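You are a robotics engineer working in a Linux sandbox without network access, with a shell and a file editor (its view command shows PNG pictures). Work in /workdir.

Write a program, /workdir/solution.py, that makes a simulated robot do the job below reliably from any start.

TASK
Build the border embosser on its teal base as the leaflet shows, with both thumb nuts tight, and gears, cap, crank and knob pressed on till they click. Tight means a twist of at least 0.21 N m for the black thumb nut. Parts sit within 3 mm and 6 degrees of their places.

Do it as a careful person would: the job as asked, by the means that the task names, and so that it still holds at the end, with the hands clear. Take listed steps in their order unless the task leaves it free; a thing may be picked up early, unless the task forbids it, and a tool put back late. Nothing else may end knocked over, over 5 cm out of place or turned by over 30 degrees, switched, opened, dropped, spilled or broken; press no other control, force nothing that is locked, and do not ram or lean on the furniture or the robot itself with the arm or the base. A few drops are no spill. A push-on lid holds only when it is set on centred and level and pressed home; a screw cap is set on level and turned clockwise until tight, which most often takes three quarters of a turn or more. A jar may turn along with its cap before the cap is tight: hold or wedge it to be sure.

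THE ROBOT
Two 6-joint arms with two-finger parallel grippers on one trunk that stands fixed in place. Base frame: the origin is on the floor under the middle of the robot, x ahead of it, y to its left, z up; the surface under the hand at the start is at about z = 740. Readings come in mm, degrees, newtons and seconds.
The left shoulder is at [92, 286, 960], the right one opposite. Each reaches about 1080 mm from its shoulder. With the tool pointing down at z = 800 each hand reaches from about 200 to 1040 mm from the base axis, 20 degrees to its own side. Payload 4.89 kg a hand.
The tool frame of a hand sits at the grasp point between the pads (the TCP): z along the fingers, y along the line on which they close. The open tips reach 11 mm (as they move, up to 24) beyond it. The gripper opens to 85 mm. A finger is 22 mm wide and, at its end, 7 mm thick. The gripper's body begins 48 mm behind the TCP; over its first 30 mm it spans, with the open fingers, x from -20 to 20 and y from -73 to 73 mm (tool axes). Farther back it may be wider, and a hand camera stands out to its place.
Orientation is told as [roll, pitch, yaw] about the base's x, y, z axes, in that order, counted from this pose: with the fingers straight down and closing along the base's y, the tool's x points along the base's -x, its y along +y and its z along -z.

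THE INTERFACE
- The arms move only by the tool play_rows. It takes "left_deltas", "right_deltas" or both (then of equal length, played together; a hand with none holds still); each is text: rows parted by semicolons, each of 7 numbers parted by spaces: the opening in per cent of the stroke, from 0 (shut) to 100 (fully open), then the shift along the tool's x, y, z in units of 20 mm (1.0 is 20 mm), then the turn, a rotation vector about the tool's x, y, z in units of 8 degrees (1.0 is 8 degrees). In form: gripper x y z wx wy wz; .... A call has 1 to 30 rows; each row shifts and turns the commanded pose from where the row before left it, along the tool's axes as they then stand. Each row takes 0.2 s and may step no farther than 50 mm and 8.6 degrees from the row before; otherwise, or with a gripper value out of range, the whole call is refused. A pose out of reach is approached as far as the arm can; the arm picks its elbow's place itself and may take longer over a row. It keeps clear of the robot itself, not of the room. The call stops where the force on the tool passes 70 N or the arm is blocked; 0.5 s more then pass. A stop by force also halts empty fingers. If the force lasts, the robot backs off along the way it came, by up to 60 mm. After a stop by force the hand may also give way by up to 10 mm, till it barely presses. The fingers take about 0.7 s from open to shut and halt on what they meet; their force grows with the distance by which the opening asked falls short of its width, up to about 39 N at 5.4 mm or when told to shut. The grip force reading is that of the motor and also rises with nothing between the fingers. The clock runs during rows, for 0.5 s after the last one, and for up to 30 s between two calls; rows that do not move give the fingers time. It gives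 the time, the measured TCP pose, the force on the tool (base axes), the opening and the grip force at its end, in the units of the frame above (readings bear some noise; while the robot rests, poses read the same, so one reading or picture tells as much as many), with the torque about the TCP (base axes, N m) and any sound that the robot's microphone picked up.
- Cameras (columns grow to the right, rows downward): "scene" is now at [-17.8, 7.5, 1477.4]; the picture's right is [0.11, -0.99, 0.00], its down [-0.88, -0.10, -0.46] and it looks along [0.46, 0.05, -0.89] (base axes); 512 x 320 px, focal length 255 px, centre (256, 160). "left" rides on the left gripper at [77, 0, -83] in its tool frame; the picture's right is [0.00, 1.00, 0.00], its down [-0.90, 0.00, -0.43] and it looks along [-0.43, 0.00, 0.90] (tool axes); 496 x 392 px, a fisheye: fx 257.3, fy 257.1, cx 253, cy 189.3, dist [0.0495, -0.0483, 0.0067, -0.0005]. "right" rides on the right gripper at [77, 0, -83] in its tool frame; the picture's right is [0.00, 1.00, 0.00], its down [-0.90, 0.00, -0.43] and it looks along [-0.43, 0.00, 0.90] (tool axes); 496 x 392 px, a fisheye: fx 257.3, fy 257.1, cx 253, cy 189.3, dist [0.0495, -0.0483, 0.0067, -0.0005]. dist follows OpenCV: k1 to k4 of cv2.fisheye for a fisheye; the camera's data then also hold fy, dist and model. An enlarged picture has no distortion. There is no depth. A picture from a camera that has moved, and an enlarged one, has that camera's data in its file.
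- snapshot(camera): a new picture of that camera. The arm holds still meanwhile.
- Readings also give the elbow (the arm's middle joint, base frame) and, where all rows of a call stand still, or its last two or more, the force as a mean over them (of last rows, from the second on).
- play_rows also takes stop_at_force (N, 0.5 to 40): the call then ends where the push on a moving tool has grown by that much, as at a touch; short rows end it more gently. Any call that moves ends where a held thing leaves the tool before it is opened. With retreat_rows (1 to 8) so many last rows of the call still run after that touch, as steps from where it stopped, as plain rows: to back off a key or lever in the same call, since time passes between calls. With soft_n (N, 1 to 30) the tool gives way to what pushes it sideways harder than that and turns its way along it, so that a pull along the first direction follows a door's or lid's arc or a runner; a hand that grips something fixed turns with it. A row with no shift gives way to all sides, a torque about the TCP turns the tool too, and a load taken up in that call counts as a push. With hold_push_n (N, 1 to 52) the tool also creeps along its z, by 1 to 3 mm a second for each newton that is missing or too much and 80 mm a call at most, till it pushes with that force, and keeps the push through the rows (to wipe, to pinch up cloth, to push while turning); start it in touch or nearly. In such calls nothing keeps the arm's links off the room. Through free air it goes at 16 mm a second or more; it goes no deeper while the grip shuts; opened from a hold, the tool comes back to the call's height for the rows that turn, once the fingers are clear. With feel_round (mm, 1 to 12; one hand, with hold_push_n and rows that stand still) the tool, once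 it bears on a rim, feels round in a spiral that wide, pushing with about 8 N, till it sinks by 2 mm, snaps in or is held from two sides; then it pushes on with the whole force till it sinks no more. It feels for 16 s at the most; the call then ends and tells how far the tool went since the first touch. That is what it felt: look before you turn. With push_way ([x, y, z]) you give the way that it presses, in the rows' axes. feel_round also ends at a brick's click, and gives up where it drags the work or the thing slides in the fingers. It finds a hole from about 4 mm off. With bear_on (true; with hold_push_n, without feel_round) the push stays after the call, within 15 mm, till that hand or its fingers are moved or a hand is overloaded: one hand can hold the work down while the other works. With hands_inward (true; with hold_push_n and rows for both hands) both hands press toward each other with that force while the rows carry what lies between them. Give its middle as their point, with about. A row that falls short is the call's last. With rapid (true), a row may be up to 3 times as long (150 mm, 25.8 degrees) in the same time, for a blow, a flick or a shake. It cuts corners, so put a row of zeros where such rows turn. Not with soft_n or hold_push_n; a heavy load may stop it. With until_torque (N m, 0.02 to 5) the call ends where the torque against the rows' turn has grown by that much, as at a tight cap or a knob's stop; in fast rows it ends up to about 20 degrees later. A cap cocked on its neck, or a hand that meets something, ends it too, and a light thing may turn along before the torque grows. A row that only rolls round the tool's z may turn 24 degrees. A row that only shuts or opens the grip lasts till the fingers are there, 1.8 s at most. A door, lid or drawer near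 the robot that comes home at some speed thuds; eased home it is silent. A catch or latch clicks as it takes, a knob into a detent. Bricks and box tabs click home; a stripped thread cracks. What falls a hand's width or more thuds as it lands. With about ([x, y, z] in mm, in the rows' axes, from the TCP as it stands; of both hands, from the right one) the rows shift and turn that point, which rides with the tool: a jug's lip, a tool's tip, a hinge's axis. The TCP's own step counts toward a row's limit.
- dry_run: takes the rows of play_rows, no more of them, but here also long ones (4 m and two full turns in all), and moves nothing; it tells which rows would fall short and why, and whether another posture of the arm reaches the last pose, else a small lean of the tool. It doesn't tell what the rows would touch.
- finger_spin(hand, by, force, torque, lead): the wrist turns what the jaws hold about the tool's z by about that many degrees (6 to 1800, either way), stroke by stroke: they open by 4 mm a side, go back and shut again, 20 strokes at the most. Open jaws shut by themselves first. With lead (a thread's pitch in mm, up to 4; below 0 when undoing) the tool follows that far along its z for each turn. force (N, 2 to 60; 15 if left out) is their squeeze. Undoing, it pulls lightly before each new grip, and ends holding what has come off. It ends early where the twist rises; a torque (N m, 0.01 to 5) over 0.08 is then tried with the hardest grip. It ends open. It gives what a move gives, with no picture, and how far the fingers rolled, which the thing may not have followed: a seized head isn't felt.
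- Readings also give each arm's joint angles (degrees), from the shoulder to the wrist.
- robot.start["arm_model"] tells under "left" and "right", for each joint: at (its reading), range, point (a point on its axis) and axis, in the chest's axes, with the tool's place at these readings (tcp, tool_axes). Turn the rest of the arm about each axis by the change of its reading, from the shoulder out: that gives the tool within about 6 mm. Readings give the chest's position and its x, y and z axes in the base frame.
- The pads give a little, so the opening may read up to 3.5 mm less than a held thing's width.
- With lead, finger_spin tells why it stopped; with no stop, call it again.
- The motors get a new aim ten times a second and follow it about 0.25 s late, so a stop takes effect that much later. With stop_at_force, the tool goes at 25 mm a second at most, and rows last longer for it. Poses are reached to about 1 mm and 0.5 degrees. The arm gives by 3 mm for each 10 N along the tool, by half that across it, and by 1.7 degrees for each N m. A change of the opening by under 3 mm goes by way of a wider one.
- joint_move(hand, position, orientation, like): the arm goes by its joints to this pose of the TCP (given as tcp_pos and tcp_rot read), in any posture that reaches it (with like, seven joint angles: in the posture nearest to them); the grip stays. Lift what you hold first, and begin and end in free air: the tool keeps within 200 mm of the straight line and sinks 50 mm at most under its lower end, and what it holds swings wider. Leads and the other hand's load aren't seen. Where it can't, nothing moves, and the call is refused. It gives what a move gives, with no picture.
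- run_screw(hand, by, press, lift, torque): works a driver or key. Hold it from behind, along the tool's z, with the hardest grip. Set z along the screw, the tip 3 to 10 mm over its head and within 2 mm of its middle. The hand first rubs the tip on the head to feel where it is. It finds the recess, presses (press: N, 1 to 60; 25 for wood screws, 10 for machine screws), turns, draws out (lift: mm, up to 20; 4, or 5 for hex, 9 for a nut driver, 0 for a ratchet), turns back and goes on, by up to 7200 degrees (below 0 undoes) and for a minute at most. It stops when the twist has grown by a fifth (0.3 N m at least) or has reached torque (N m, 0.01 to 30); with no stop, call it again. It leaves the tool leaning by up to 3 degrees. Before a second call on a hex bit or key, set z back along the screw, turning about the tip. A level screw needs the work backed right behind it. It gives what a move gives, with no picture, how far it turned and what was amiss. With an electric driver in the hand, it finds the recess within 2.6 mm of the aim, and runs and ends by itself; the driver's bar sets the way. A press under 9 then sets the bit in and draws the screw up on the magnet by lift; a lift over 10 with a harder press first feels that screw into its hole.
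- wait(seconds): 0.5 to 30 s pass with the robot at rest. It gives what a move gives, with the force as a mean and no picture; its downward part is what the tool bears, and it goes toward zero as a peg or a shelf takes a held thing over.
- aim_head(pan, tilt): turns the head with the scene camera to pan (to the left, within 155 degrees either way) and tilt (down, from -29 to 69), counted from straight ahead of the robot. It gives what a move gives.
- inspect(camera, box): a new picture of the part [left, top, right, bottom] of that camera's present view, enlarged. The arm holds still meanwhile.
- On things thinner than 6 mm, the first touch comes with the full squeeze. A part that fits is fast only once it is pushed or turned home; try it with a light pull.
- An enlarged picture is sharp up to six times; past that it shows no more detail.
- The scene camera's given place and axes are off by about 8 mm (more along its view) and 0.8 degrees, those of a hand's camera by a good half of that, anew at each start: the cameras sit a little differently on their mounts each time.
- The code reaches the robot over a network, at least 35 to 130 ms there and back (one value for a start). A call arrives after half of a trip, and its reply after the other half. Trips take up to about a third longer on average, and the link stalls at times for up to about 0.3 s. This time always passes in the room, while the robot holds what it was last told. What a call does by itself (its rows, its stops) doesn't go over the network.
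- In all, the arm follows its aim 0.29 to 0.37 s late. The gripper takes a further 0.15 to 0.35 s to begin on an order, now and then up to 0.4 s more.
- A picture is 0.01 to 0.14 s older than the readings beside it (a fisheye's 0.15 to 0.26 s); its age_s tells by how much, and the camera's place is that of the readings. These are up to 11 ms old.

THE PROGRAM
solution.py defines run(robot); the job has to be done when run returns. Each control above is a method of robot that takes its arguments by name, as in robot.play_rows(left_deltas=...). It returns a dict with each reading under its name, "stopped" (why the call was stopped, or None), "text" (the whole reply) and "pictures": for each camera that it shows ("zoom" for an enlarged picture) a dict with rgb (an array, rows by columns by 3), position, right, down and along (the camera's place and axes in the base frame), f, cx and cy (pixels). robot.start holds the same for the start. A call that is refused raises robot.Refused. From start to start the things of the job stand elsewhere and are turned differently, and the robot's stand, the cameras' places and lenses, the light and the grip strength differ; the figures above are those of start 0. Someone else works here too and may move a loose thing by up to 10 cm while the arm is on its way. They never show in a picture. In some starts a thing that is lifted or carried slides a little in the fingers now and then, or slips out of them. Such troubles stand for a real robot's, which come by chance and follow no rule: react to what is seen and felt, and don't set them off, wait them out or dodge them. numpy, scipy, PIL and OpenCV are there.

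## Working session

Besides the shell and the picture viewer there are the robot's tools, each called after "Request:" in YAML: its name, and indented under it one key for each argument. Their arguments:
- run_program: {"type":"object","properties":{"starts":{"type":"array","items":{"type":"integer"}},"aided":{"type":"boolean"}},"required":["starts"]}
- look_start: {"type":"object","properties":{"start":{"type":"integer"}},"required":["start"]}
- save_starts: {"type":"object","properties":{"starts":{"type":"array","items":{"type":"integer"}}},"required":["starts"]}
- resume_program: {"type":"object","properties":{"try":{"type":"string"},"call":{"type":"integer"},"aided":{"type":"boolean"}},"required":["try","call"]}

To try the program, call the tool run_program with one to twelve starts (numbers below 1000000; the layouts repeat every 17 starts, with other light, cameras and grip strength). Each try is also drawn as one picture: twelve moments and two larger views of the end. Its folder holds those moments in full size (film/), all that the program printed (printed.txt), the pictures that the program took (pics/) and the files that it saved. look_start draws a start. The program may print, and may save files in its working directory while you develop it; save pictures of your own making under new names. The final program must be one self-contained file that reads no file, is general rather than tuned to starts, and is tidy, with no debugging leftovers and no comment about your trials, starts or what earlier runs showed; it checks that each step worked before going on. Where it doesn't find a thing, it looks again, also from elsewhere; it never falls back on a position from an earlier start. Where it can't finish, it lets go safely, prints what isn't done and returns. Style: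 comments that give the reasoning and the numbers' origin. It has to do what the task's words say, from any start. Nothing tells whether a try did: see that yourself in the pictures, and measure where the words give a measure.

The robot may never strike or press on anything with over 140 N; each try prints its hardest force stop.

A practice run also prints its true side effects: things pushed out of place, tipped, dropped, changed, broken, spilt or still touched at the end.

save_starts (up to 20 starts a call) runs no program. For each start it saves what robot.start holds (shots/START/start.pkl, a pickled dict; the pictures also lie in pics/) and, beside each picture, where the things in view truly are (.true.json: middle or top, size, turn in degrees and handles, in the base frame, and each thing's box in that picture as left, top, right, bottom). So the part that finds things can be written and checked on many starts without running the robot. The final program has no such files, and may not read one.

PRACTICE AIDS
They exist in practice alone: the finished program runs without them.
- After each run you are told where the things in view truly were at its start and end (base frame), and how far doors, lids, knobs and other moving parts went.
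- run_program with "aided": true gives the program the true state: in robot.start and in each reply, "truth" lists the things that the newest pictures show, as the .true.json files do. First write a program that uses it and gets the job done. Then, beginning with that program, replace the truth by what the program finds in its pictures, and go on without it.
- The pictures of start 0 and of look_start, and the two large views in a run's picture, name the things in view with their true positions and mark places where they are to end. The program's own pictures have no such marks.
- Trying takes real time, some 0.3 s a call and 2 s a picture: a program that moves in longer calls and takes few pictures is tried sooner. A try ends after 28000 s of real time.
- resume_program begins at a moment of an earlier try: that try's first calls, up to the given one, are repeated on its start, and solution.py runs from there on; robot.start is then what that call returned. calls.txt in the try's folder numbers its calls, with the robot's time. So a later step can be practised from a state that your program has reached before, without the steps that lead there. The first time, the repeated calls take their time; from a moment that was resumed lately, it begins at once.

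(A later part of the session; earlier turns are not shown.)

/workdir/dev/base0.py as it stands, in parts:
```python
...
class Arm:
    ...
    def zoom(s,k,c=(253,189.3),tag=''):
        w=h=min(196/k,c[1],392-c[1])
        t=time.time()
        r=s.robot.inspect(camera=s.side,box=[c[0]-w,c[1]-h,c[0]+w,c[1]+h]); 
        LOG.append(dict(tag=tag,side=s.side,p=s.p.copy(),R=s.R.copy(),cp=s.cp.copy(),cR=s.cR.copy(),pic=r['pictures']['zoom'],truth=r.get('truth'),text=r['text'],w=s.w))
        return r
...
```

```bash
cd /workdir && cat src/20_view.py src/10_shapes.py; cat dev/hook.py dev/r1.py dev/k.py
```

```text
# ---------------------------------------------------------------------------------------------
# Pictures
# ---------------------------------------------------------------------------------------------

def given_axes(picture):
    u, _, vt = np.linalg.svd(np.array([picture[k] for k in ("right", "down", "along")], float).T)
    return u @ vt


# The ranges of log(red / green), log(green / blue) and log(brightness) that each material shows
# in light and shade, once the wooden board is scaled to WOOD. Steel mirrors what is round it.
# "Lit" is for faces that look up: white is then brighter than steel or the table, and bronze
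# and brass may mirror the lamp and turn as pale as the wood.
WOOD = np.array([196, 167, 125])
COLOURS = {"bronze": ((0.3, 0.33, 3.0), (0.6, 0.75, 5.2)),
           "lit bronze": ((0.14, 0.28, 3.0), (0.6, 0.75, 5.6)),
           "orange": ((0.42, 0.45, 3.3), (0.7, 0.95, 5.2)),
           "yellow": ((0.08, 0.5, 3.3), (0.25, 1.4, 5.4)),
           "brass": ((0.12, 0.5, 3.8), (0.36, 1.2, 5.4)),
           "lit brass": ((0.06, 0.28, 3.8), (0.36, 1.2, 5.6)),
           "red": ((0.55, -0.05, 3.3), (1.4, 0.3, 5.2)),
           "black": ((-0.05, -0.05, 2.0), (0.1, 0.12, 4.45)),
           "white": ((0.0, 0.03, 4.6), (0.1, 0.18, 5.8)),
           "lit white": ((0.0, 0.03, 5.18), (0.1, 0.18, 5.8)),
           "steel": ((-0.08, -0.03, 3.8), (0.2, 0.36, 5.8)),
           "teal": ((-0.7, 0.05, 3.5), (-0.25, 0.17, 5.3)),
           "wood": ((0.11, 0.2, 4.3), (0.2, 0.36, 5.5))}


def within(points, area, margin=0):
    x, y = points[..., 0], points[..., 1]
    return ((x > area[0] + margin) & (x < area[1] - margin)
            & (y > area[2] + margin) & (y < area[3] - margin))


def ground(points):
    """The height of the table, the board or the base under each point."""
    return np.where(within(points, BASE), BASE_TOP, np.where(within(points, BOARD), BOARD_TOP, 0))


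class View:
    """A picture without distortion, with its camera's pose."""

    def __init__(self, picture, pose, gain=1.0, blockers=()):
        self.rgb = np.ascontiguousarray(picture["rgb"])
        self.pose, self.f, self.gain = pose, picture["f"], gain
        self.centre = np.array([picture["cx"], picture["cy"]], float)
        self.size = np.array(self.rgb.shape[1::-1])
        self.blockers = list(blockers)
        self.tone = cv2.GaussianBlur((self.rgb * gain).astype(np.float32), (0, 0), 0.7)
        self.evidence = {}

    @property
    def eye(self):
        return self.pose.t

    def project(self, points):
        q = self.pose.local(points)
        return q[..., :2] / np.maximum(q[..., 2:], 1e-3) * self.f + self.centre

    def rays(self, pixels):
        flat = (np.asarray(pixels, float) - self.centre) / self.f
        return np.concatenate([flat, np.ones_like(flat[..., :1])], -1) @ self.pose.R.T

    def on_level(self, pixels, z):
        rays = self.rays(pixels)
        return self.eye + rays * (z - self.eye[2]) / np.minimum(rays[..., 2:], -1e-6)

    def inside(self, pixels, margin=2):
        return ((pixels >= margin) & (pixels <= self.size - 1 - margin)).all(-1)

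    def pixel_size(self, point):
        return self.pose.local(point)[2] / self.f

    def sample(self, image, pixels):
        pixels = pixels.astype(np.float32)
        return cv2.remap(image, pixels[..., 0], pixels[..., 1], cv2.INTER_LINEAR)

    def grid(self, step=1):
        return np.stack(np.meshgrid(*(np.arange(0, n, step) for n in self.size)), -1)

    @cached_property
    def hues(self):
        """Each second pixel's colour, in the terms of COLOURS."""
        r, g, b = np.moveaxis(np.log(self.tone[::2, ::2] + 10), -1, 0)
        # An overexposed channel is taken to be at least as bright as it would be on white; red,
        # on what is yellower than that, at least as bright as on wood.
        g = np.where(self.rgb[::2, ::2, 1] > 250, np.maximum(g, b + 0.08), g)
        r = np.where(self.rgb[::2, ::2, 0] > 250,
                     np.maximum(r, g + np.clip((g - b) / 2, 0.04, 0.15)), r)
        glaring = self.rgb[::2, ::2].min(-1) > 250
        return np.stack([r - g, g - b, (r + g + b) / 3 + 0.25 * glaring], -1)

    def fits(self, lo, hi, softness=(0.04, 0.05, 0.12)):
        """How well each second pixel fits a range of colours, from 0 to 1."""
        return np.exp(-0.5 * (((self.hues - np.clip(self.hues, lo, hi)) / softness) ** 2).sum(-1))

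    @cached_property
    def over_table(self):
        """Which of every second pixel show the table or what is on it, not the leaflet."""
        spots = self.on_level(self.grid(2), 0)
        return within(spots, TABLE, 2) & ~LEAFLET.hides(
            self.eye, spots.reshape(-1, 3), -4).reshape(spots.shape[:2])

    @cached_property
    def bare(self):
        """How well each second pixel fits what would be seen there without the loose parts."""
        on_base, on_board = (self.on_level(self.grid(2), z) for z in (BASE_TOP, BOARD_TOP))
        bare = [self.fits(*COLOURS["teal"]) * within(on_base, BASE, -12),
                self.fits(*COLOURS["wood"]) * within(on_board, BOARD, -8), ~self.over_table]
        table = self.over_table & ~within(on_board, BOARD, 1)
        if table.sum() > 300:
            # The table has whatever colour most of it shows here, or is darker in the shade.
            usual = np.median(self.hues[table], 0)
            bare.append(table * self.fits(usual - (0.015, 0.02, 1.2), usual + (0.015, 0.02, 0.2),
                                          (0.02, 0.02, 0.12)))
        return np.maximum.reduce(bare)

    @cached_property
    def board_rim(self):
        """The pixels of the board's edge and of the shadow beside it, which any long shape fits."""
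        rim = np.zeros(self.size[::-1], np.uint8)
        for grow, z, value in ((7, 0, 1), (-1.2, BOARD_TOP, 0)):
            edges = BOARD + grow * np.array([-1, 1, -1, 1])
            outline = outline_samples(rectangle(*edges, z), 5)[0]
            outline = outline[self.pose.local(outline)[:, 2] > 20]
            if len(outline):
                cv2.fillPoly(rim, [np.rint(self.project(outline)).astype(np.int32)], value)
        return rim > 0

    def speaks_for(self, colour):
        """Each second pixel's evidence, from -1 to 1, that a part of this material is there."""
        if colour not in self.evidence:
            fits = self.fits(*COLOURS[colour])
            self.evidence[colour] = (fits * (2 - self.bare) - 1.05).astype(np.float32)
        return self.evidence[colour]

    @cached_property
    def creases(self):
        """Where the picture has an edge, and the direction of its normal (0 to 180)."""
        slopes = np.stack([cv2.Sobel(self.tone, -1, *way) for way in ((1, 0), (0, 1))], -1)
        slopes *= 220 / (self.tone[..., None] + 30)
        strongest = (slopes ** 2).sum(-1).argmax(-1)[..., None, None]
        dx, dy = np.moveaxis(np.take_along_axis(slopes, strongest, 2)[:, :, 0], -1, 0)
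        # On this scale grain, the wood's figure and soft shadows stay under 35.
        thin = cv2.Canny(dx.astype(np.int16), dy.astype(np.int16), 35, 65, L2gradient=True) > 0
        return thin, (np.degrees(np.arctan2(dy, dx)) % 180).astype(np.uint8)

    @cached_property
    def edge_distance(self):
        """For eight directions, how far the nearest edge that runs that way is (quarter px)."""
        thin, angle = self.creases
        masks = [~(thin & (abs(wrap(angle - 22.5 * k, 180)) < 24)) for k in range(8)]
        return np.array([np.minimum(4 * cv2.distanceTransform(m.astype(np.uint8), cv2.DIST_L2, 3),
                                    255) for m in masks]).astype(np.uint8)

    def normals(self, points, tangents):
        along = unit(self.project(points + 0.01 * tangents) - self.project(points))
        return np.stack([along[:, 1], -along[:, 0]], 1)

    def find_edges(self, points, tangents, reach):
        """Looks across each expected edge, reach pixels to either side, for the real one.
        Gives where it is, its normal and its contrast (0 where there is none)."""
        pixels, normals = self.project(points), self.normals(points, tangents)
        steps = np.arange(-np.ceil(reach) - 1.5, np.ceil(reach) + 1.6, 0.5)
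        tones = self.sample(self.tone, pixels[:, None] + normals[:, None] * steps[:, None])
        change, steps = tones[:, 2:] - tones[:, :-2], steps[1:-1]
        slope = np.linalg.norm(change, axis=2)
        before, here, after = slope[:, :-2], slope[:, 1:-1], slope[:, 2:]
        # Contrast counts in per cent of the tone, so that black parts have their due weight.
        contrast = 100 * np.linalg.norm(change[:, 1:-1] / (tones[:, 2:-2] + 30), axis=2)
        peaks = np.where((here >= before) & (here > after), contrast, 0)
        best = (peaks / (peaks + 6) * np.exp(-0.5 * (steps[1:-1] / reach) ** 2)).argmax(1)
        a, b, c, contrast = (m[np.arange(len(best)), best] for m in (before, here, after, peaks))
        offset = steps[best + 1] + 0.25 * np.clip((a - c) / np.minimum(a - 2 * b + c, -1e-6), -1, 1)
        return (pixels + normals * offset[:, None], normals,
                contrast * self.inside(pixels, reach + 3))


def find_base(view, around, span, cell, yaws):
    """Where the teal base and the bridge in front of it lie on the wooden board: the best match
    of their plan with the picture laid flat. Gives the kit's pose and the match (0 to 1)."""
    steps = np.arange(-span, span + 1, cell)
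    flat = around + steps[:, None, None] * X + steps[None, :, None] * Y
    # Green against red is +0.35 on the teal, -0.15 on wood, about 0 on the table and on paper.
    # A colour cast shifts them all alike, so they count from the picture's usual value.
    green = np.log((view.rgb[..., 1] + 1.0) / (view.rgb[..., 0] + 1.0)).astype(np.float32)
    teal = np.clip(view.sample(green - np.median(green), view.project(flat)), -0.15, 0.4)
    steps = np.arange(-165, 166, cell)
    cells = steps[:, None, None] * X + steps[None, :, None] * Y
    best = (-1, None)
    for yaw in yaws:
        x, y, _ = np.moveaxis(cells @ turn(yaw * Z) + 45 * -X, -1, 0)
        plan = ((x > BASE[0]) & (x < BASE[1]) & (abs(y) < BASE[3])
                | (abs(x - BRIDGE_START.t[0]) < 19) & (abs(y) < 86))
        near = (x > -165) & (x < 68) & (abs(y) < 115)
        pattern = np.where(near, plan - plan[near].mean(), 0).astype(np.float32)
        match = cv2.filter2D(teal, -1, pattern, borderType=cv2.BORDER_CONSTANT)
        match /= 0.45 * pattern[plan].sum()
        at = np.unravel_index(match.argmax(), match.shape)
        if match[at] > best[0]:
            R = turn(yaw * Z)
            best = (match[at], Pose(R, flat[at] + R @ (45 * X) - BASE_TOP * Z))
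    return best[1], best[0]


# ---------------------------------------------------------------------------------------------
# Shapes. The dimensions are those of the kit, measured in close views from several sides.
# ---------------------------------------------------------------------------------------------

def line_samples(a, b, step):
    """Points and tangents along a line; the ends are left out, for corners are blurred."""
    a, b = np.asarray(a, float), np.asarray(b, float)
    n = max(2, round(np.linalg.norm(b - a) / step))
    return a + (b - a) * ((np.arange(n) + 0.5) / n)[:, None], np.tile(unit(b - a), (n, 1))


def ring_samples(x, y, z, r, step):
    n = max(10, round(2 * np.pi * r / step))
    a = np.arange(n) * 2 * np.pi / n
    return (np.stack([x + r * np.cos(a), y + r * np.sin(a), z + 0 * a], 1),
            np.stack([-np.sin(a), np.cos(a), 0 * a], 1))


def outline_samples(corners, step):
    return joined([line_samples(a, b, step) for a, b in zip(corners, corners[1:] + corners[:1])])


def rectangle(x0, x1, y0, y1, z):
    return [(x0, y0, z), (x1, y0, z), (x1, y1, z), (x0, y1, z)]


def joined(samples):
    return tuple(np.concatenate(part) for part in zip(*samples))


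def cone(z0, z1, r0, r1=None, x=0.0, y=0.0, colour=None, outline=True):
    return dict(round=True, lo=(x, y, z0), hi=(x, y, z1), r0=r0, r1=r0 if r1 is None else r1,
                colour=colour, outline=outline)


def box(x0, x1, y0, y1, z0, z1, colour=None, outline=True):
    return dict(round=False, lo=(x0, y0, z0), hi=(x1, y1, z1), r0=0, r1=0,
                colour=colour, outline=outline)


class Shape:
    """A union of boxes and of cones along z, with the edges that a camera can see on it.

    rings: round creases, as z, radius and, if they are off the axis, x and y.
    bulge: a rounded rim, as z and radius of the ring that is its middle, and its own radius.
    """

    def __init__(self, solids, rings=(), colour=None, step=1.6, bulge=None):
        self.solids, self.step, self.bulge = solids, step, bulge
        self.round = np.array([s["round"] for s in solids])
        lo, hi = (np.array([s[k] for s in solids], float) for k in ("lo", "hi"))
        self.mid, self.half = (lo + hi) / 2, (hi - lo) / 2
        self.r = np.array([(s["r0"] + s["r1"]) / 2 for s in solids])
        self.colours = [s["colour"] or colour for s in solids]
        edges, hull = [], []
        for ring in rings:
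            z, r, x, y = (*ring, 0, 0)[:4]
            edges.append(ring_samples(x, y, z, r, step))
        for s in solids:
            (x0, y0, z0), (x1, y1, z1) = s["lo"], s["hi"]
            if s["round"]:
                hull += [ring_samples(x0, y0, z, r, r / 4)[0]
                         for z, r in ((z0, s["r0"]), (z1, s["r1"]))]
                continue
            faces = [rectangle(x0, x1, y0, y1, z) for z in (z0, z1)]
            hull += faces
            if s["outline"]:
                edges += [outline_samples(face, step) for face in faces]
                edges += [line_samples(a, b, step) for a, b in zip(*faces)]
        self.fixed_edges = joined(edges) if edges else (np.zeros((0, 3)), np.zeros((0, 3)))
        self.hull = np.concatenate(hull)
        self.centre = (self.hull.min(0) + self.hull.max(0)) / 2
        self.reach = np.linalg.norm(self.hull - self.centre, axis=1).max()
        self.height = self.hull[:, 2].max()
        self.cell = 1 + self.reach / 14
        self.core = np.concatenate([self.mid + share * self.half * Z for share in (-0.6, 0, 0.6)])

    @cached_property
    def skin(self):
        """Points on the outside, close enough that no peg passes between them."""
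        return np.concatenate([self.hull, self.fixed_edges[0][::3]] + [
            self.edges(self.centre + 300 * way)[0][::3] for way in (X, Y, X + Y, X - Y)])

    def distance(self, points):
        """How far each point lies outside the shape (negative inside)."""
        d = np.abs(points[:, None] - self.mid) - self.half
        radial = np.hypot(d[..., 0], d[..., 1]) - self.r
        d[..., 0] = np.where(self.round, radial, d[..., 0])
        d[..., 1] = np.where(self.round, -1e3, d[..., 1])
        outside = np.sqrt((np.maximum(d, 0) ** 2).sum(2))
        return (outside + np.minimum(d.max(2), 0)).min(1)

    def hits(self, eye, points, shrink=0.0):
        """For each solid, where the ray from eye through each point enters it, as a share of
        the way to that point; infinite where it misses."""
        way = (points - eye)[:, None]
        way = np.where(np.abs(way) < 1e-9, 1e-9, way)
        start, half = eye - self.mid, self.half - shrink
        a, b = (-half - start) / way, (half - start) / way
        near, far = np.minimum(a, b), np.maximum(a, b)
        square = (way[..., :2] ** 2).sum(2)
        closest = -(way[..., :2] * start[:, :2]).sum(2) / square
        spread = closest ** 2 - ((start[:, :2] ** 2).sum(1) - (self.r - shrink) ** 2) / square
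        root = np.sqrt(np.maximum(spread, 0))
        enter = np.maximum(np.where(self.round, closest - root, near[..., :2].max(2)), near[..., 2])
        leave = np.minimum(np.where(self.round, closest + root, far[..., :2].min(2)), far[..., 2])
        return np.where((enter < leave) & (leave > 0), enter, np.inf)

    def hides(self, eye, points, shrink=0.4):
        return self.hits(eye, points, shrink).min(1) < 1

    def edges(self, eye):
        """The creases and the outlines of round sides that are seen from eye."""
        found = [self.fixed_edges]
        for s in self.solids:
            if not (s["round"] and s["outline"]):
                continue
            (x, y, z0), z1, r0, r1 = s["lo"], s["hi"][2], s["r0"], s["r1"]
            r_at_eye = r0 + (r1 - r0) * (eye[2] - z0) / (z1 - z0)
            cosine = r_at_eye / max(np.hypot(eye[0] - x, eye[1] - y), 1e-6)
            if abs(cosine) >= 1:
                continue
            for side in (1, -1):
                a = np.arctan2(eye[1] - y, eye[0] - x) + side * np.arccos(cosine)
                c, n = np.cos(a), np.sin(a)
                found.append(line_samples((x + r0 * c, y + r0 * n, z0),
                                          (x + r1 * c, y + r1 * n, z1), self.step))
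        if self.bulge:
            z, r, rim = self.bulge
            ring, tangents = ring_samples(0, 0, z, r, self.step * r / (r + rim))
            out = np.cross(tangents, Z)
            # The outline runs where the rim's normal is square to the line of sight.
            across, up = ((eye - ring) * out).sum(1), eye[2] - z
            for side in (1, -1):
                a = np.arctan2(up, across) + side * np.arccos(rim / np.hypot(across, up).clip(rim))
                points = ring + rim * (np.cos(a)[:, None] * out + np.sin(a)[:, None] * Z)
                outer = (np.cos(a) > 0) & (np.sin(a) > -0.4)
                found.append((points[outer], tangents[outer]))
        points, tangents = joined(found)
        seen = ~self.hides(eye, points)
        return points[seen], tangents[seen]


BOARD_TOP, BASE_TOP = 11.0, 27.0
BOARD = (-185.0, 75.0, -320.0, 320.0)
TABLE = (-244.0, 555.0, -650.0, 650.0)
BASE = (-60.0, 48.0, -90.0, 90.0)
SHELF_X, SHELF_Z = 275.0, 630.0  # the front and the underside of the shelf on the far wall
BRIDGE_START = Pose(t=(-130, 0, 19))  # on its two rests on the board
SHAFT_Y, POST_Y, SLOT_X = 16.0, 70.0, 33.0
POST_TOP = 101.0

# The flat marks on the base's top by which the cameras are calibrated.
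BASE_MARKS = joined(
    [outline_samples(rectangle(*BASE, BASE_TOP), 9),
     outline_samples([(-57, -12.1, BASE_TOP), (-57, 12.1, BASE_TOP), (-42.8, 0, BASE_TOP)], 4)]
    + [ring_samples(0, side * SHAFT_Y, BASE_TOP, 6.2, 2) for side in (1, -1)]
    + [outline_samples(rectangle(x - 6.37, x + 6.37, -15.37, 15.37, BASE_TOP), 4)
       for x in (SLOT_X, -SLOT_X)])


class Body:
    """A shape at a place."""

    def __init__(self, shape, pose=None):
        self.shape, self.pose = shape, pose or Pose()

    @property
    def centre(self):
        return self.pose(self.shape.centre)

    def hides(self, eye, points, shrink=0.4):
        return self.shape.hides(self.pose.local(eye), self.pose.local(points), shrink)


def fixtures():
    """The table, the board with its pegs and holders, and the base with its posts."""
    on = BOARD_TOP
    bodies = [Body(Shape([box(*TABLE, -30, 0)], step=4)),
              Body(Shape([box(*BOARD, 0, on)], step=3)),
              Body(Shape([box(*BASE, on, BASE_TOP)], step=3))]
    small = [box(-151, -131, -266.6, -259, on, 27), cone(on, 21, 3.4, x=-141.2, y=-214.4),
             cone(on, 18, 3.4, x=-141.2, y=203)]
    for side in (1, -1):
        small += [cone(BASE_TOP, POST_TOP, 4, y=side * POST_Y),
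                  cone(on, 27, 3.4, x=35.2, y=side * 135.4),
                  cone(on, 18.5, 3.4, x=-141.2, y=side * 135.4),
                  cone(on, 19, 3, x=-53, y=side * 271.5),
                  box(19.2, 51.2, side * 203.3 - 16, side * 203.3 + 16, on, 27),
                  box(24.6, 45.8, side * 271.5 - 20, side * 271.5 + 20, on, 19),
                  box(-155, -105, side * 43.8 - 5, side * 43.8 + 5, on, 19)]
    for s in small:
        rings = [(z, s["r0"], *s["lo"][:2]) for z in (s["lo"][2], s["hi"][2])] if s["round"] else []
        bodies.append(Body(Shape([s], rings)))
    return bodies


# The leaflet leans back by 31 degrees; its stand fills the room behind it.
LEAFLET = Body(Shape([box(0, 160, -215, 215, 0, 311)], step=4), Pose(turn(31 * Y), (121, 0, 0)))
FIXTURES = fixtures() + [LEAFLET]


import pickle, time
np.set_printoptions(suppress=True, precision=2, linewidth=220)
T0 = time.time()
def note(*a):
    print('%5.0f' % (time.time() - T0), 'k%d' % KEPT[0], *[np.round(x, 2) if isinstance(x, (float, np.floating)) else x for x in a], flush=True)
def pack(v):
    return dict(rgb=cv2.imencode('.png', v.rgb)[1], pic={k: x for k, x in v.picture.items() if k != 'rgb'}, R=v.pose.R, t=v.pose.t, gain=v.gain, side=v.side,
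                raw=(v.raw.R, v.raw.t), tool=(v.blockers[0].pose.R, v.blockers[0].pose.t), width=getattr(v, 'width', 85.0))
def unpack(d):
    pic = dict(d['pic'], rgb=cv2.imdecode(d['rgb'], 1))
    v = View(pic, Pose(d['R'], d['t']), d.get('gain', 1.0), finger_bodies(Pose(*d['tool']), d['width'])); v.picture = pic; v.side = d['side']; v.raw = Pose(*d['raw']); v.width = d['width']
    return v
KEPT = [0]
def PL(L): return [(KINDS.index(p.kind), p.pose.R, p.pose.t, p.sharp, p.coloured, p.score) for p in L]
def LP(L):
    out = []
    for i, R, t, *r in L:
        out.append(Part(KINDS[i], Pose(R, t)))
        if r: out[-1].sharp, out[-1].coloured, out[-1].score = r
    return out
def keep(tag, views, part=None, b=None, leading=(), doubted=None):
    KEPT[0] += 1
    pickle.dump((tag, [pack(v) for v in views], part and PL([part])[0], b and dict(loose=PL(b.loose), built=PL(b.built.values()), leading=[views.index(v) for v in leading], doubted=doubted and PL([doubted]))), open(f'k{KEPT[0]:03d}_{tag}.pkl', 'wb'))
class Counted:
    def __init__(s, robot, n=0): s.r, s.n, s.start, s.Refused = robot, n, robot.start, robot.Refused
    def __getattr__(s, k):
        f = getattr(s.r, k)
        def g(**a):
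            s.n += 1; r = f(**a); st = r.get('stopped')
            if st and not any(w in st for w in ('changed', 'it sank', 'rose to the')): print('      STOP', s.n, k, {x: y for x, y in a.items() if 'deltas' not in x}, st[:230], flush=True)
            return r
        return g
def save_state(b, k):
    pickle.dump(dict(k=k, n=b.robot.n, start={x: b.robot.start[x] for x in ('arm_model', 'chest position')}, loose=PL(b.loose), built=PL(b.built.values()),
        arms=[(a.kit.R, a.kit.t, a.lean, a.mount, a.bias, a.gain, a.opening) for a in b.arms]), open(f'state{k}.pkl', 'wb'))
    note('=== step', k, SEATS[k].name if k < len(SEATS) else 'end', 'after call', b.robot.n)
def load_state(robot, path):
    S = pickle.load(open(path, 'rb')); r = Counted(robot, S['n']); r.start = dict(robot.start, **S['start']); b = Job(r)
    b.loose, b.built = LP(S['loose']), dict(zip(SEATS, LP(S['built'])))
    for a, s in zip(b.arms, S["arms"]): R, t, a.lean, a.mount, a.bias, a.gain, a.opening = s; a.kit = Pose(R, t)
    return b, S['k']
def extra(reply):
    return ' | '.join(l for l in reply['text'].split('\n') if not l.startswith(('left_', 'right_', 'clock', 'chest', 'head pan')))
KINDS = [BUSH, GUIDE, BRASS_ROLLER, BLACK_ROLLER, SPACER, BRIDGE, NUT, ORANGE_GEAR, YELLOW_GEAR, CAP, CRANK, KNOB]
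_look = Arm.look
def _look2(self, *a):
    v = _look(self, *a); v.side, v.width = self.side, self.width
    return v
Arm.look = _look2
_fos = Job.fit_over_seat
def _fos2(self, seat, views, up_to):
    seen = _fos(self, seat, views, up_to)
    note("  in seat", seen.pose.t - seat.pose.t, seen.pose.tilt, seen.sharp, seen.coloured, seen.score)
    keep("seat", views, seen, self)
    return seen
Job.fit_over_seat = _fos2

import traceback
_run = run
_leave = Job.leave
def final_look(self):
    try:
        if len(self.built) == len(SEATS):
            arm = self.arms[0] if np.linalg.norm(self.arms[0].pose.t - self.arms[0].home.t) > 20 else self.arms[1]
            views = view_pair(arm, np.array([0, 0, 115.]), 190, 300, 90 * arm.sign, self.bodies())
            out = []
            for s in SEATS[-7:]:
                p = fit(Part(s.kind, s.pose), views, self.bodies(self.built[s])[1:], springs((2, 2, 2), (1.5, 1.5, 5)))
                out.append(f'{s.kind.name} {(p.pose.t - s.pose.t).round(1)} {p.sharp:.2f}' + (f' yaw {p.pose.yaw:.1f}' if s.kind is CRANK else ''))
            note('FINAL', ' | '.join(out)); keep('final', views, None, self)
    except Trouble as t: print('final look', t)
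    _leave(self)
Job.leave = final_look
def run(robot):
    try:
        _run(Counted(robot))
    except Exception:
        print(traceback.format_exc())
    print(' ' * 2500)
"""k.py run idx... : kept views with overlay"""
from geo import *
def kept(run,i):
    f=glob.glob(f'/workdir/runs/{run}/k{int(i):03d}_*.pkl')[0]; tag,vs,p,*r=pickle.load(open(f,'rb')); kept.extra=r and r[0]
    return tag,[unpack(v) for v in vs],p and LP([p])[0]
if __name__=='__main__':
    ims=[]
    for a in sys.argv[1:]:
        if '_' in a: run=a; continue
        tag,vs,p=kept(run,a)
        for v in vs:
            im=draw(v,[p] if p else LP(kept.extra['loose']) if kept.extra else [],1); im=cv2.resize(im,(400,400),interpolation=cv2.INTER_AREA) if im.shape[0]==im.shape[1] else cv2.resize(cv2.copyMakeBorder(im,0,max(im.shape)-im.shape[0],0,max(im.shape)-im.shape[1],0),(400,400)); cv2.putText(im,f'{a} {tag}',(3,12),0,.45,(255,0,0)); ims.append(im)
    mont(ims,'/workdir/tmp/s.png',4,1)
```

```bash
cd /workdir && python3 - <<'E'
import glob,cv2,numpy as np
rows=[]
for s in (180,1020):
    ps=sorted(glob.glob(f'runs/038_start{s}/pics/*zoom.png'),key=lambda p:int(p.split('/')[-1].split('_')[0]))[-16:]
    ims=[]
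    for p in ps:
        im=cv2.resize(cv2.imread(p),(200,200),interpolation=cv2.INTER_AREA); cv2.putText(im,p.split('/')[-1][:3],(3,16),0,.6,(0,0,255),2); ims.append(im)
    rows+= [np.hstack(ims[:8]),np.hstack(ims[8:])]
cv2.imwrite('tmp/last.png',np.vstack(rows))
E
cat runs/038_start180/pics/644_zoom.json; sed -n 545,575p runs/038_start180/calls.txt
```

```text
{"position": [625.7, -70.0, 983.3], "right": [0.0005, 1.0, 0.0005], "down": [0.9618, -0.0005, 0.2738], "along": [0.2738, 0.0004, -0.9618], "f": 325.2, "cx": -9.5, "cy": 252.0, "age_s": 0.235}545 873.1 s dry_run
546 877.5 s play_rows
547 877.9 s dry_run
548 882.1 s play_rows
549 882.5 s inspect
550 882.9 s dry_run
551 885.1 s play_rows
552 885.5 s inspect
553 892.5 s play_rows
554 893.8 s play_rows
555 894.2 s dry_run
556 896.4 s play_rows
557 896.7 s inspect
558 901.3 s play_rows
559 903.3 s play_rows
560 911.1 s play_rows
561 912.3 s play_rows
562 914.5 s play_rows
563 914.9 s inspect
564 916.6 s dry_run
565 918.9 s play_rows
566 919.2 s dry_run
567 923.3 s play_rows
568 923.7 s dry_run
569 927.2 s play_rows
570 929.1 s play_rows
571 930.2 s play_rows
572 930.5 s inspect
573 931.0 s dry_run
574 934.1 s play_rows
575 934.5 s inspect
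```

View /workdir/tmp/last.png

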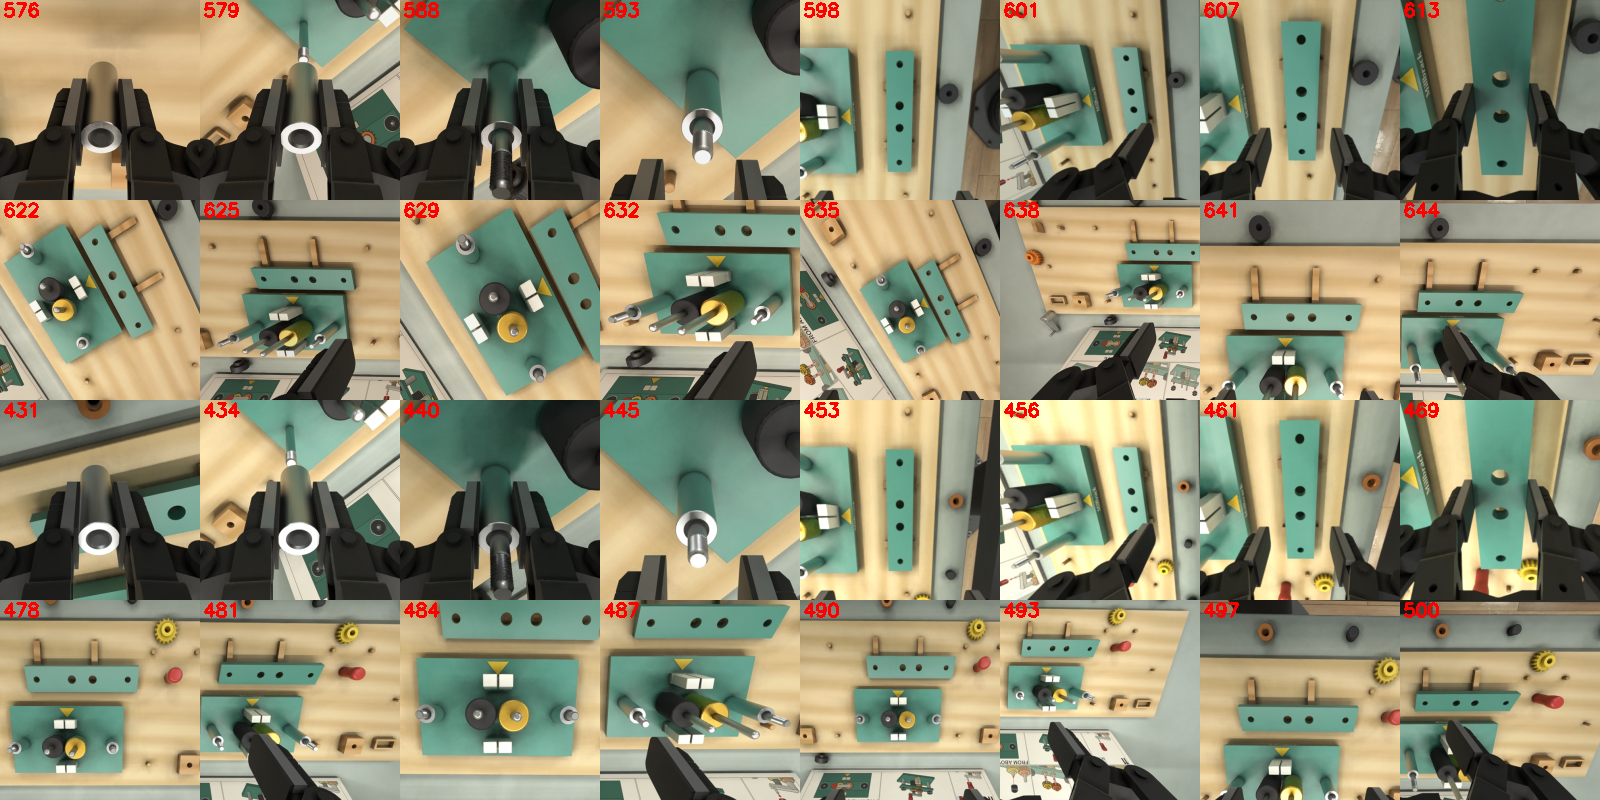

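```bash
cd /workdir && grep -n "def look" -A32 src/40_arm.py; grep -n "def view_pair" -A45 src/50_moves.py; cat dev/geo.py; cat src/15_kinds.py | grep -n -i "bridge" ; cat src/65_seats.py | head -64
```

```text
315:    def look(self, target, size):
316-        """An enlarged picture, about size mm wide at the target."""
317-        lens = self.robot.start["pictures"][self.side]
318-        x, y, z = (self.pose @ CAMERA.shifted(self.mount[:3])).local(target)
319-        off = np.arctan2(np.hypot(x, y), z)
320-        middle = (lens["cx"], lens["cy"]) + lens["f"] * off * unit([x, y])
321-        limit = np.array(lens["rgb"].shape[1::-1])
322-        half = np.clip(lens["f"] * np.arctan(size / 2 / np.linalg.norm([x, y, z])), 30, 150)
323-        middle = np.clip(middle, 40, limit - 40)
324-        lo, hi = np.maximum(middle - half, 0), np.minimum(middle + half, limit)
325-        reply = self.robot.inspect(camera=self.side, box=[*map(float, lo), *map(float, hi)])
326-        picture, raw = self.listen(reply)["pictures"]["zoom"], self.raw_pose
327-        view = View(picture, self.camera_pose(picture, raw), self.gain,
328-                    finger_bodies(self.pose, self.width))
329-        view.picture, view.raw = picture, raw
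330-        return view
331-
332-
280:def view_pair(arm, target, size, distance, yaw, bodies):
281-    """Pictures from above and from aside, which together tell heights and tilts."""
282-    views = [go_and_look(arm, target, size, distance, yaw, bodies, asides)
283-             for asides in ((0,), (28 * arm.sign, -28 * arm.sign))]
284-    return [view for view in views if view]
285-
286-
"""dev: load runs, refit calibration, fit shape parameters"""
import sys,glob,os; sys.path[:0]=['/workdir','/workdir/dev']
from lib import *
from mont import mont
def draw(v,bodies,scale=2,col=(0,0,255),crop=None):
    im=cv2.resize(v.rgb[...,::-1],None,fx=scale,fy=scale,interpolation=cv2.INTER_CUBIC)
    for b in bodies:
        p,t=b.shape.edges(b.pose.local(v.eye)); q=(v.project(b.pose(p))+.5)*scale-.5
        for x,y in q:
            if 0<=x<im.shape[1]-1 and 0<=y<im.shape[0]-1: im[int(y+.5),int(x+.5)]=col
    if crop is not None:
        c,h=crop; c=(v.project(c)*scale).astype(int); im=cv2.copyMakeBorder(im,h,h,h,h,cv2.BORDER_CONSTANT); c=np.clip(c,0,im.shape[0]-2*h-1); im=im[c[1]:c[1]+2*h,c[0]:c[0]+2*h]
    return im
from scipy.spatial import cKDTree
GOOD=[17,18,19,20,22,23,24,25,26,28,29,31,32,33]
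def load(n): return pickle.load(open(f'/workdir/data/{n}.pkl','rb'))
def fitp(build,x0,views,reaches=(8,5,3,2,1.5),spread=3.0,occl=(),minc=5):
    """build(x)-> list of (body, views or None)"""
    x0=np.array(x0,float); x=x0.copy()
    for reach in reaches:
        M=[]
        for k,(b,vs) in enumerate(build(x)):
            for v in (views if vs is None else vs):
                if not v.inside(v.project(b.centre),-b.shape.reach/v.pixel_size(b.centre)): continue
                p,t=b.shape.edges(b.pose.local(v.eye)); p=b.pose(p); t=t@b.pose.R.T
                ok=v.inside(v.project(p),5)
                for o in list(occl)+v.blockers: ok&=~o.hides(v.eye,p)
                if ok.sum()<4: continue
                f,n,c=v.find_edges(p[ok],t[ok],reach); u=c>minc
                if u.sum()>2: M.append((k,v,f[u],n[u]))
        def res(x):
            B=build(x); out=[(x-x0)/spread]
            for k,v,f,n in M:
                b=B[k][0]; p,t=b.shape.edges(b.pose.local(v.eye)); p=b.pose(p); t=t@b.pose.R.T
                q=v.project(p); nn=v.normals(p,t); w=reach*2
                feat=lambda n:w*np.stack([n[:,0]**2-n[:,1]**2,2*n[:,0]*n[:,1]],1)
                i=cKDTree(np.hstack([q,feat(nn)])).query(np.hstack([f,feat(n)]))[1]
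                out.append(((f-q[i])*nn[i]).sum(1)*np.sign((nn[i]*n).sum(1)))
            return np.concatenate(out)
        for it in range(2):
            r=res(x); J=np.stack([(res(x+0.05*e)-r)/0.05 for e in np.eye(len(x))],1); J[abs(J)>30]=0
            s=max(.35,reach/4); w=1/(1+(r/s)**2)**2/s**2; w[:len(x)]=1
            x=x-np.linalg.solve(J.T*w@J,J.T@(w*r))
    return x,np.median(abs(r[len(x):]))
NAMES={'bronze bush':BUSH,'black thumb nut':NUT,'orange gear':ORANGE_GEAR,'yellow gear':YELLOW_GEAR,'black spindle cap':CAP,'spacer tube':SPACER,'brass pattern roller':BRASS_ROLLER,'black pressure roller':BLACK_ROLLER,'white strip guide':GUIDE,'silver crank':CRANK,'teal bridge plate':BRIDGE}
WANT=[k for k in KINDS if k is not BRIDGE]
def kit_of(D):
    b=[t for t in D['truth'] if 'bridge' in t['name']][0]['centre']; return Pose(None,(b[0]+130,b[1],740))
74:BRIDGE = Kind("bridge", Shape(
# ---------------------------------------------------------------------------------------------
# The leaflet
# ---------------------------------------------------------------------------------------------

class Seat:
    """Where a part belongs.

    gates: the heights above that place at which it has to find a hole or a rod, each with the
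        kind of part that the rod belongs to if that can stand askew.
    width: of the grip by which it is put there, if that matters.
    slant: the most that the hand may lean then.
    top: for a part that clicks: how wide the fingers are and how high above the part's underside
        they bear, if they have to press it from above.
    """

    def __init__(self, name, kind, place, gates, yaw=0, width=None, slant=0, top=None):
        self.name, self.kind, self.pose = name, kind, Pose(turn(yaw * Z), place)
        self.gates = [gate if isinstance(gate, tuple) else (gate, None) for gate in gates]
        self.entry = self.gates[0][0]
        self.width, self.slant, self.top = width, slant, top

    def ends(self, drop=1.5):
        """A little high: a part drops the last bit by itself if the fingertips land first."""
        return [pose.shifted(drop * Z) for pose in alike(self.kind, self.pose) if pose.tilt < 90]

    def holds(self, part):
        """Whether the part is seen well, and within about two thirds of the task's tolerances."""
        off = np.linalg.norm(part.pose.t - self.pose.t)
        return part.sharp > 0.55 and off < 2.2 and part.pose.tilt < 4

    @property
    def grasps(self):
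        return [grasp for grasp in grasps(self.kind)
                if grasp.slant <= self.slant and self.width in (None, grasp.width)]


# The heights follow from the parts' sizes. Holes and slots in the base are 9 deep; a spacer adds
# 52, the bridge 10, a bush's flange 6, a gear 16 and the crank's hub 25.
BRASS_TOP, BLACK_TOP = 19 + BRASS_ROLLER.shape.height, 19 + BLACK_ROLLER.shape.height
LEFT, RIGHT = SHAFT_Y, -SHAFT_Y
SEATS = [
    Seat("left bush in the base", BUSH, (0, LEFT, 18), [9]),
    Seat("right bush in the base", BUSH, (0, RIGHT, 18), [9]),
    Seat("far guide", GUIDE, (SLOT_X, 0, 18), [9], yaw=90),
    Seat("near guide", GUIDE, (-SLOT_X, 0, 18), [9], yaw=90),
    Seat("brass roller", BRASS_ROLLER, (0, LEFT, 19), [14], slant=60),
    Seat("black roller", BLACK_ROLLER, (0, RIGHT, 19), [14], slant=60),
    Seat("left spacer", SPACER, (0, POST_Y, 27), [POST_TOP - 27]),
    Seat("right spacer", SPACER, (0, -POST_Y, 27), [POST_TOP - 27]),
    Seat("bridge", BRIDGE, (0, 0, 79),
         [(BRASS_TOP - 79, BRASS_ROLLER), (BLACK_TOP - 79, BLACK_ROLLER), POST_TOP - 79]),
    Seat("left bush in the bridge", BUSH, (0, LEFT, 80), [(BRASS_TOP - 80, BRASS_ROLLER), 9]),
    Seat("right bush in the bridge", BUSH, (0, RIGHT, 80), [(BLACK_TOP - 80, BLACK_ROLLER), 9]),
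    Seat("left thumb nut", NUT, (0, POST_Y, 89), [POST_TOP - 89]),
    Seat("right thumb nut", NUT, (0, -POST_Y, 89), [POST_TOP - 89]),
    Seat("orange gear", ORANGE_GEAR, (0, LEFT, 95.5), [BRASS_TOP - 95.5],
         width=17.6, top=(21, 10)),
    Seat("yellow gear", YELLOW_GEAR, (0, RIGHT, 95.5), [BLACK_TOP - 95.5],
         width=17.6, top=(21, 10)),
    Seat("cap", CAP, (0, RIGHT, 112.5), [BLACK_TOP - 112.5], top=(0, 12)),
    Seat("crank", CRANK, (0, LEFT, 111), [BRASS_TOP - 111], yaw=-90, width=17.7, top=(0, 25)),
    Seat("knob", KNOB, (0, LEFT - PIN_X, 136), [(16, CRANK)], top=(0, 34.6))]
```

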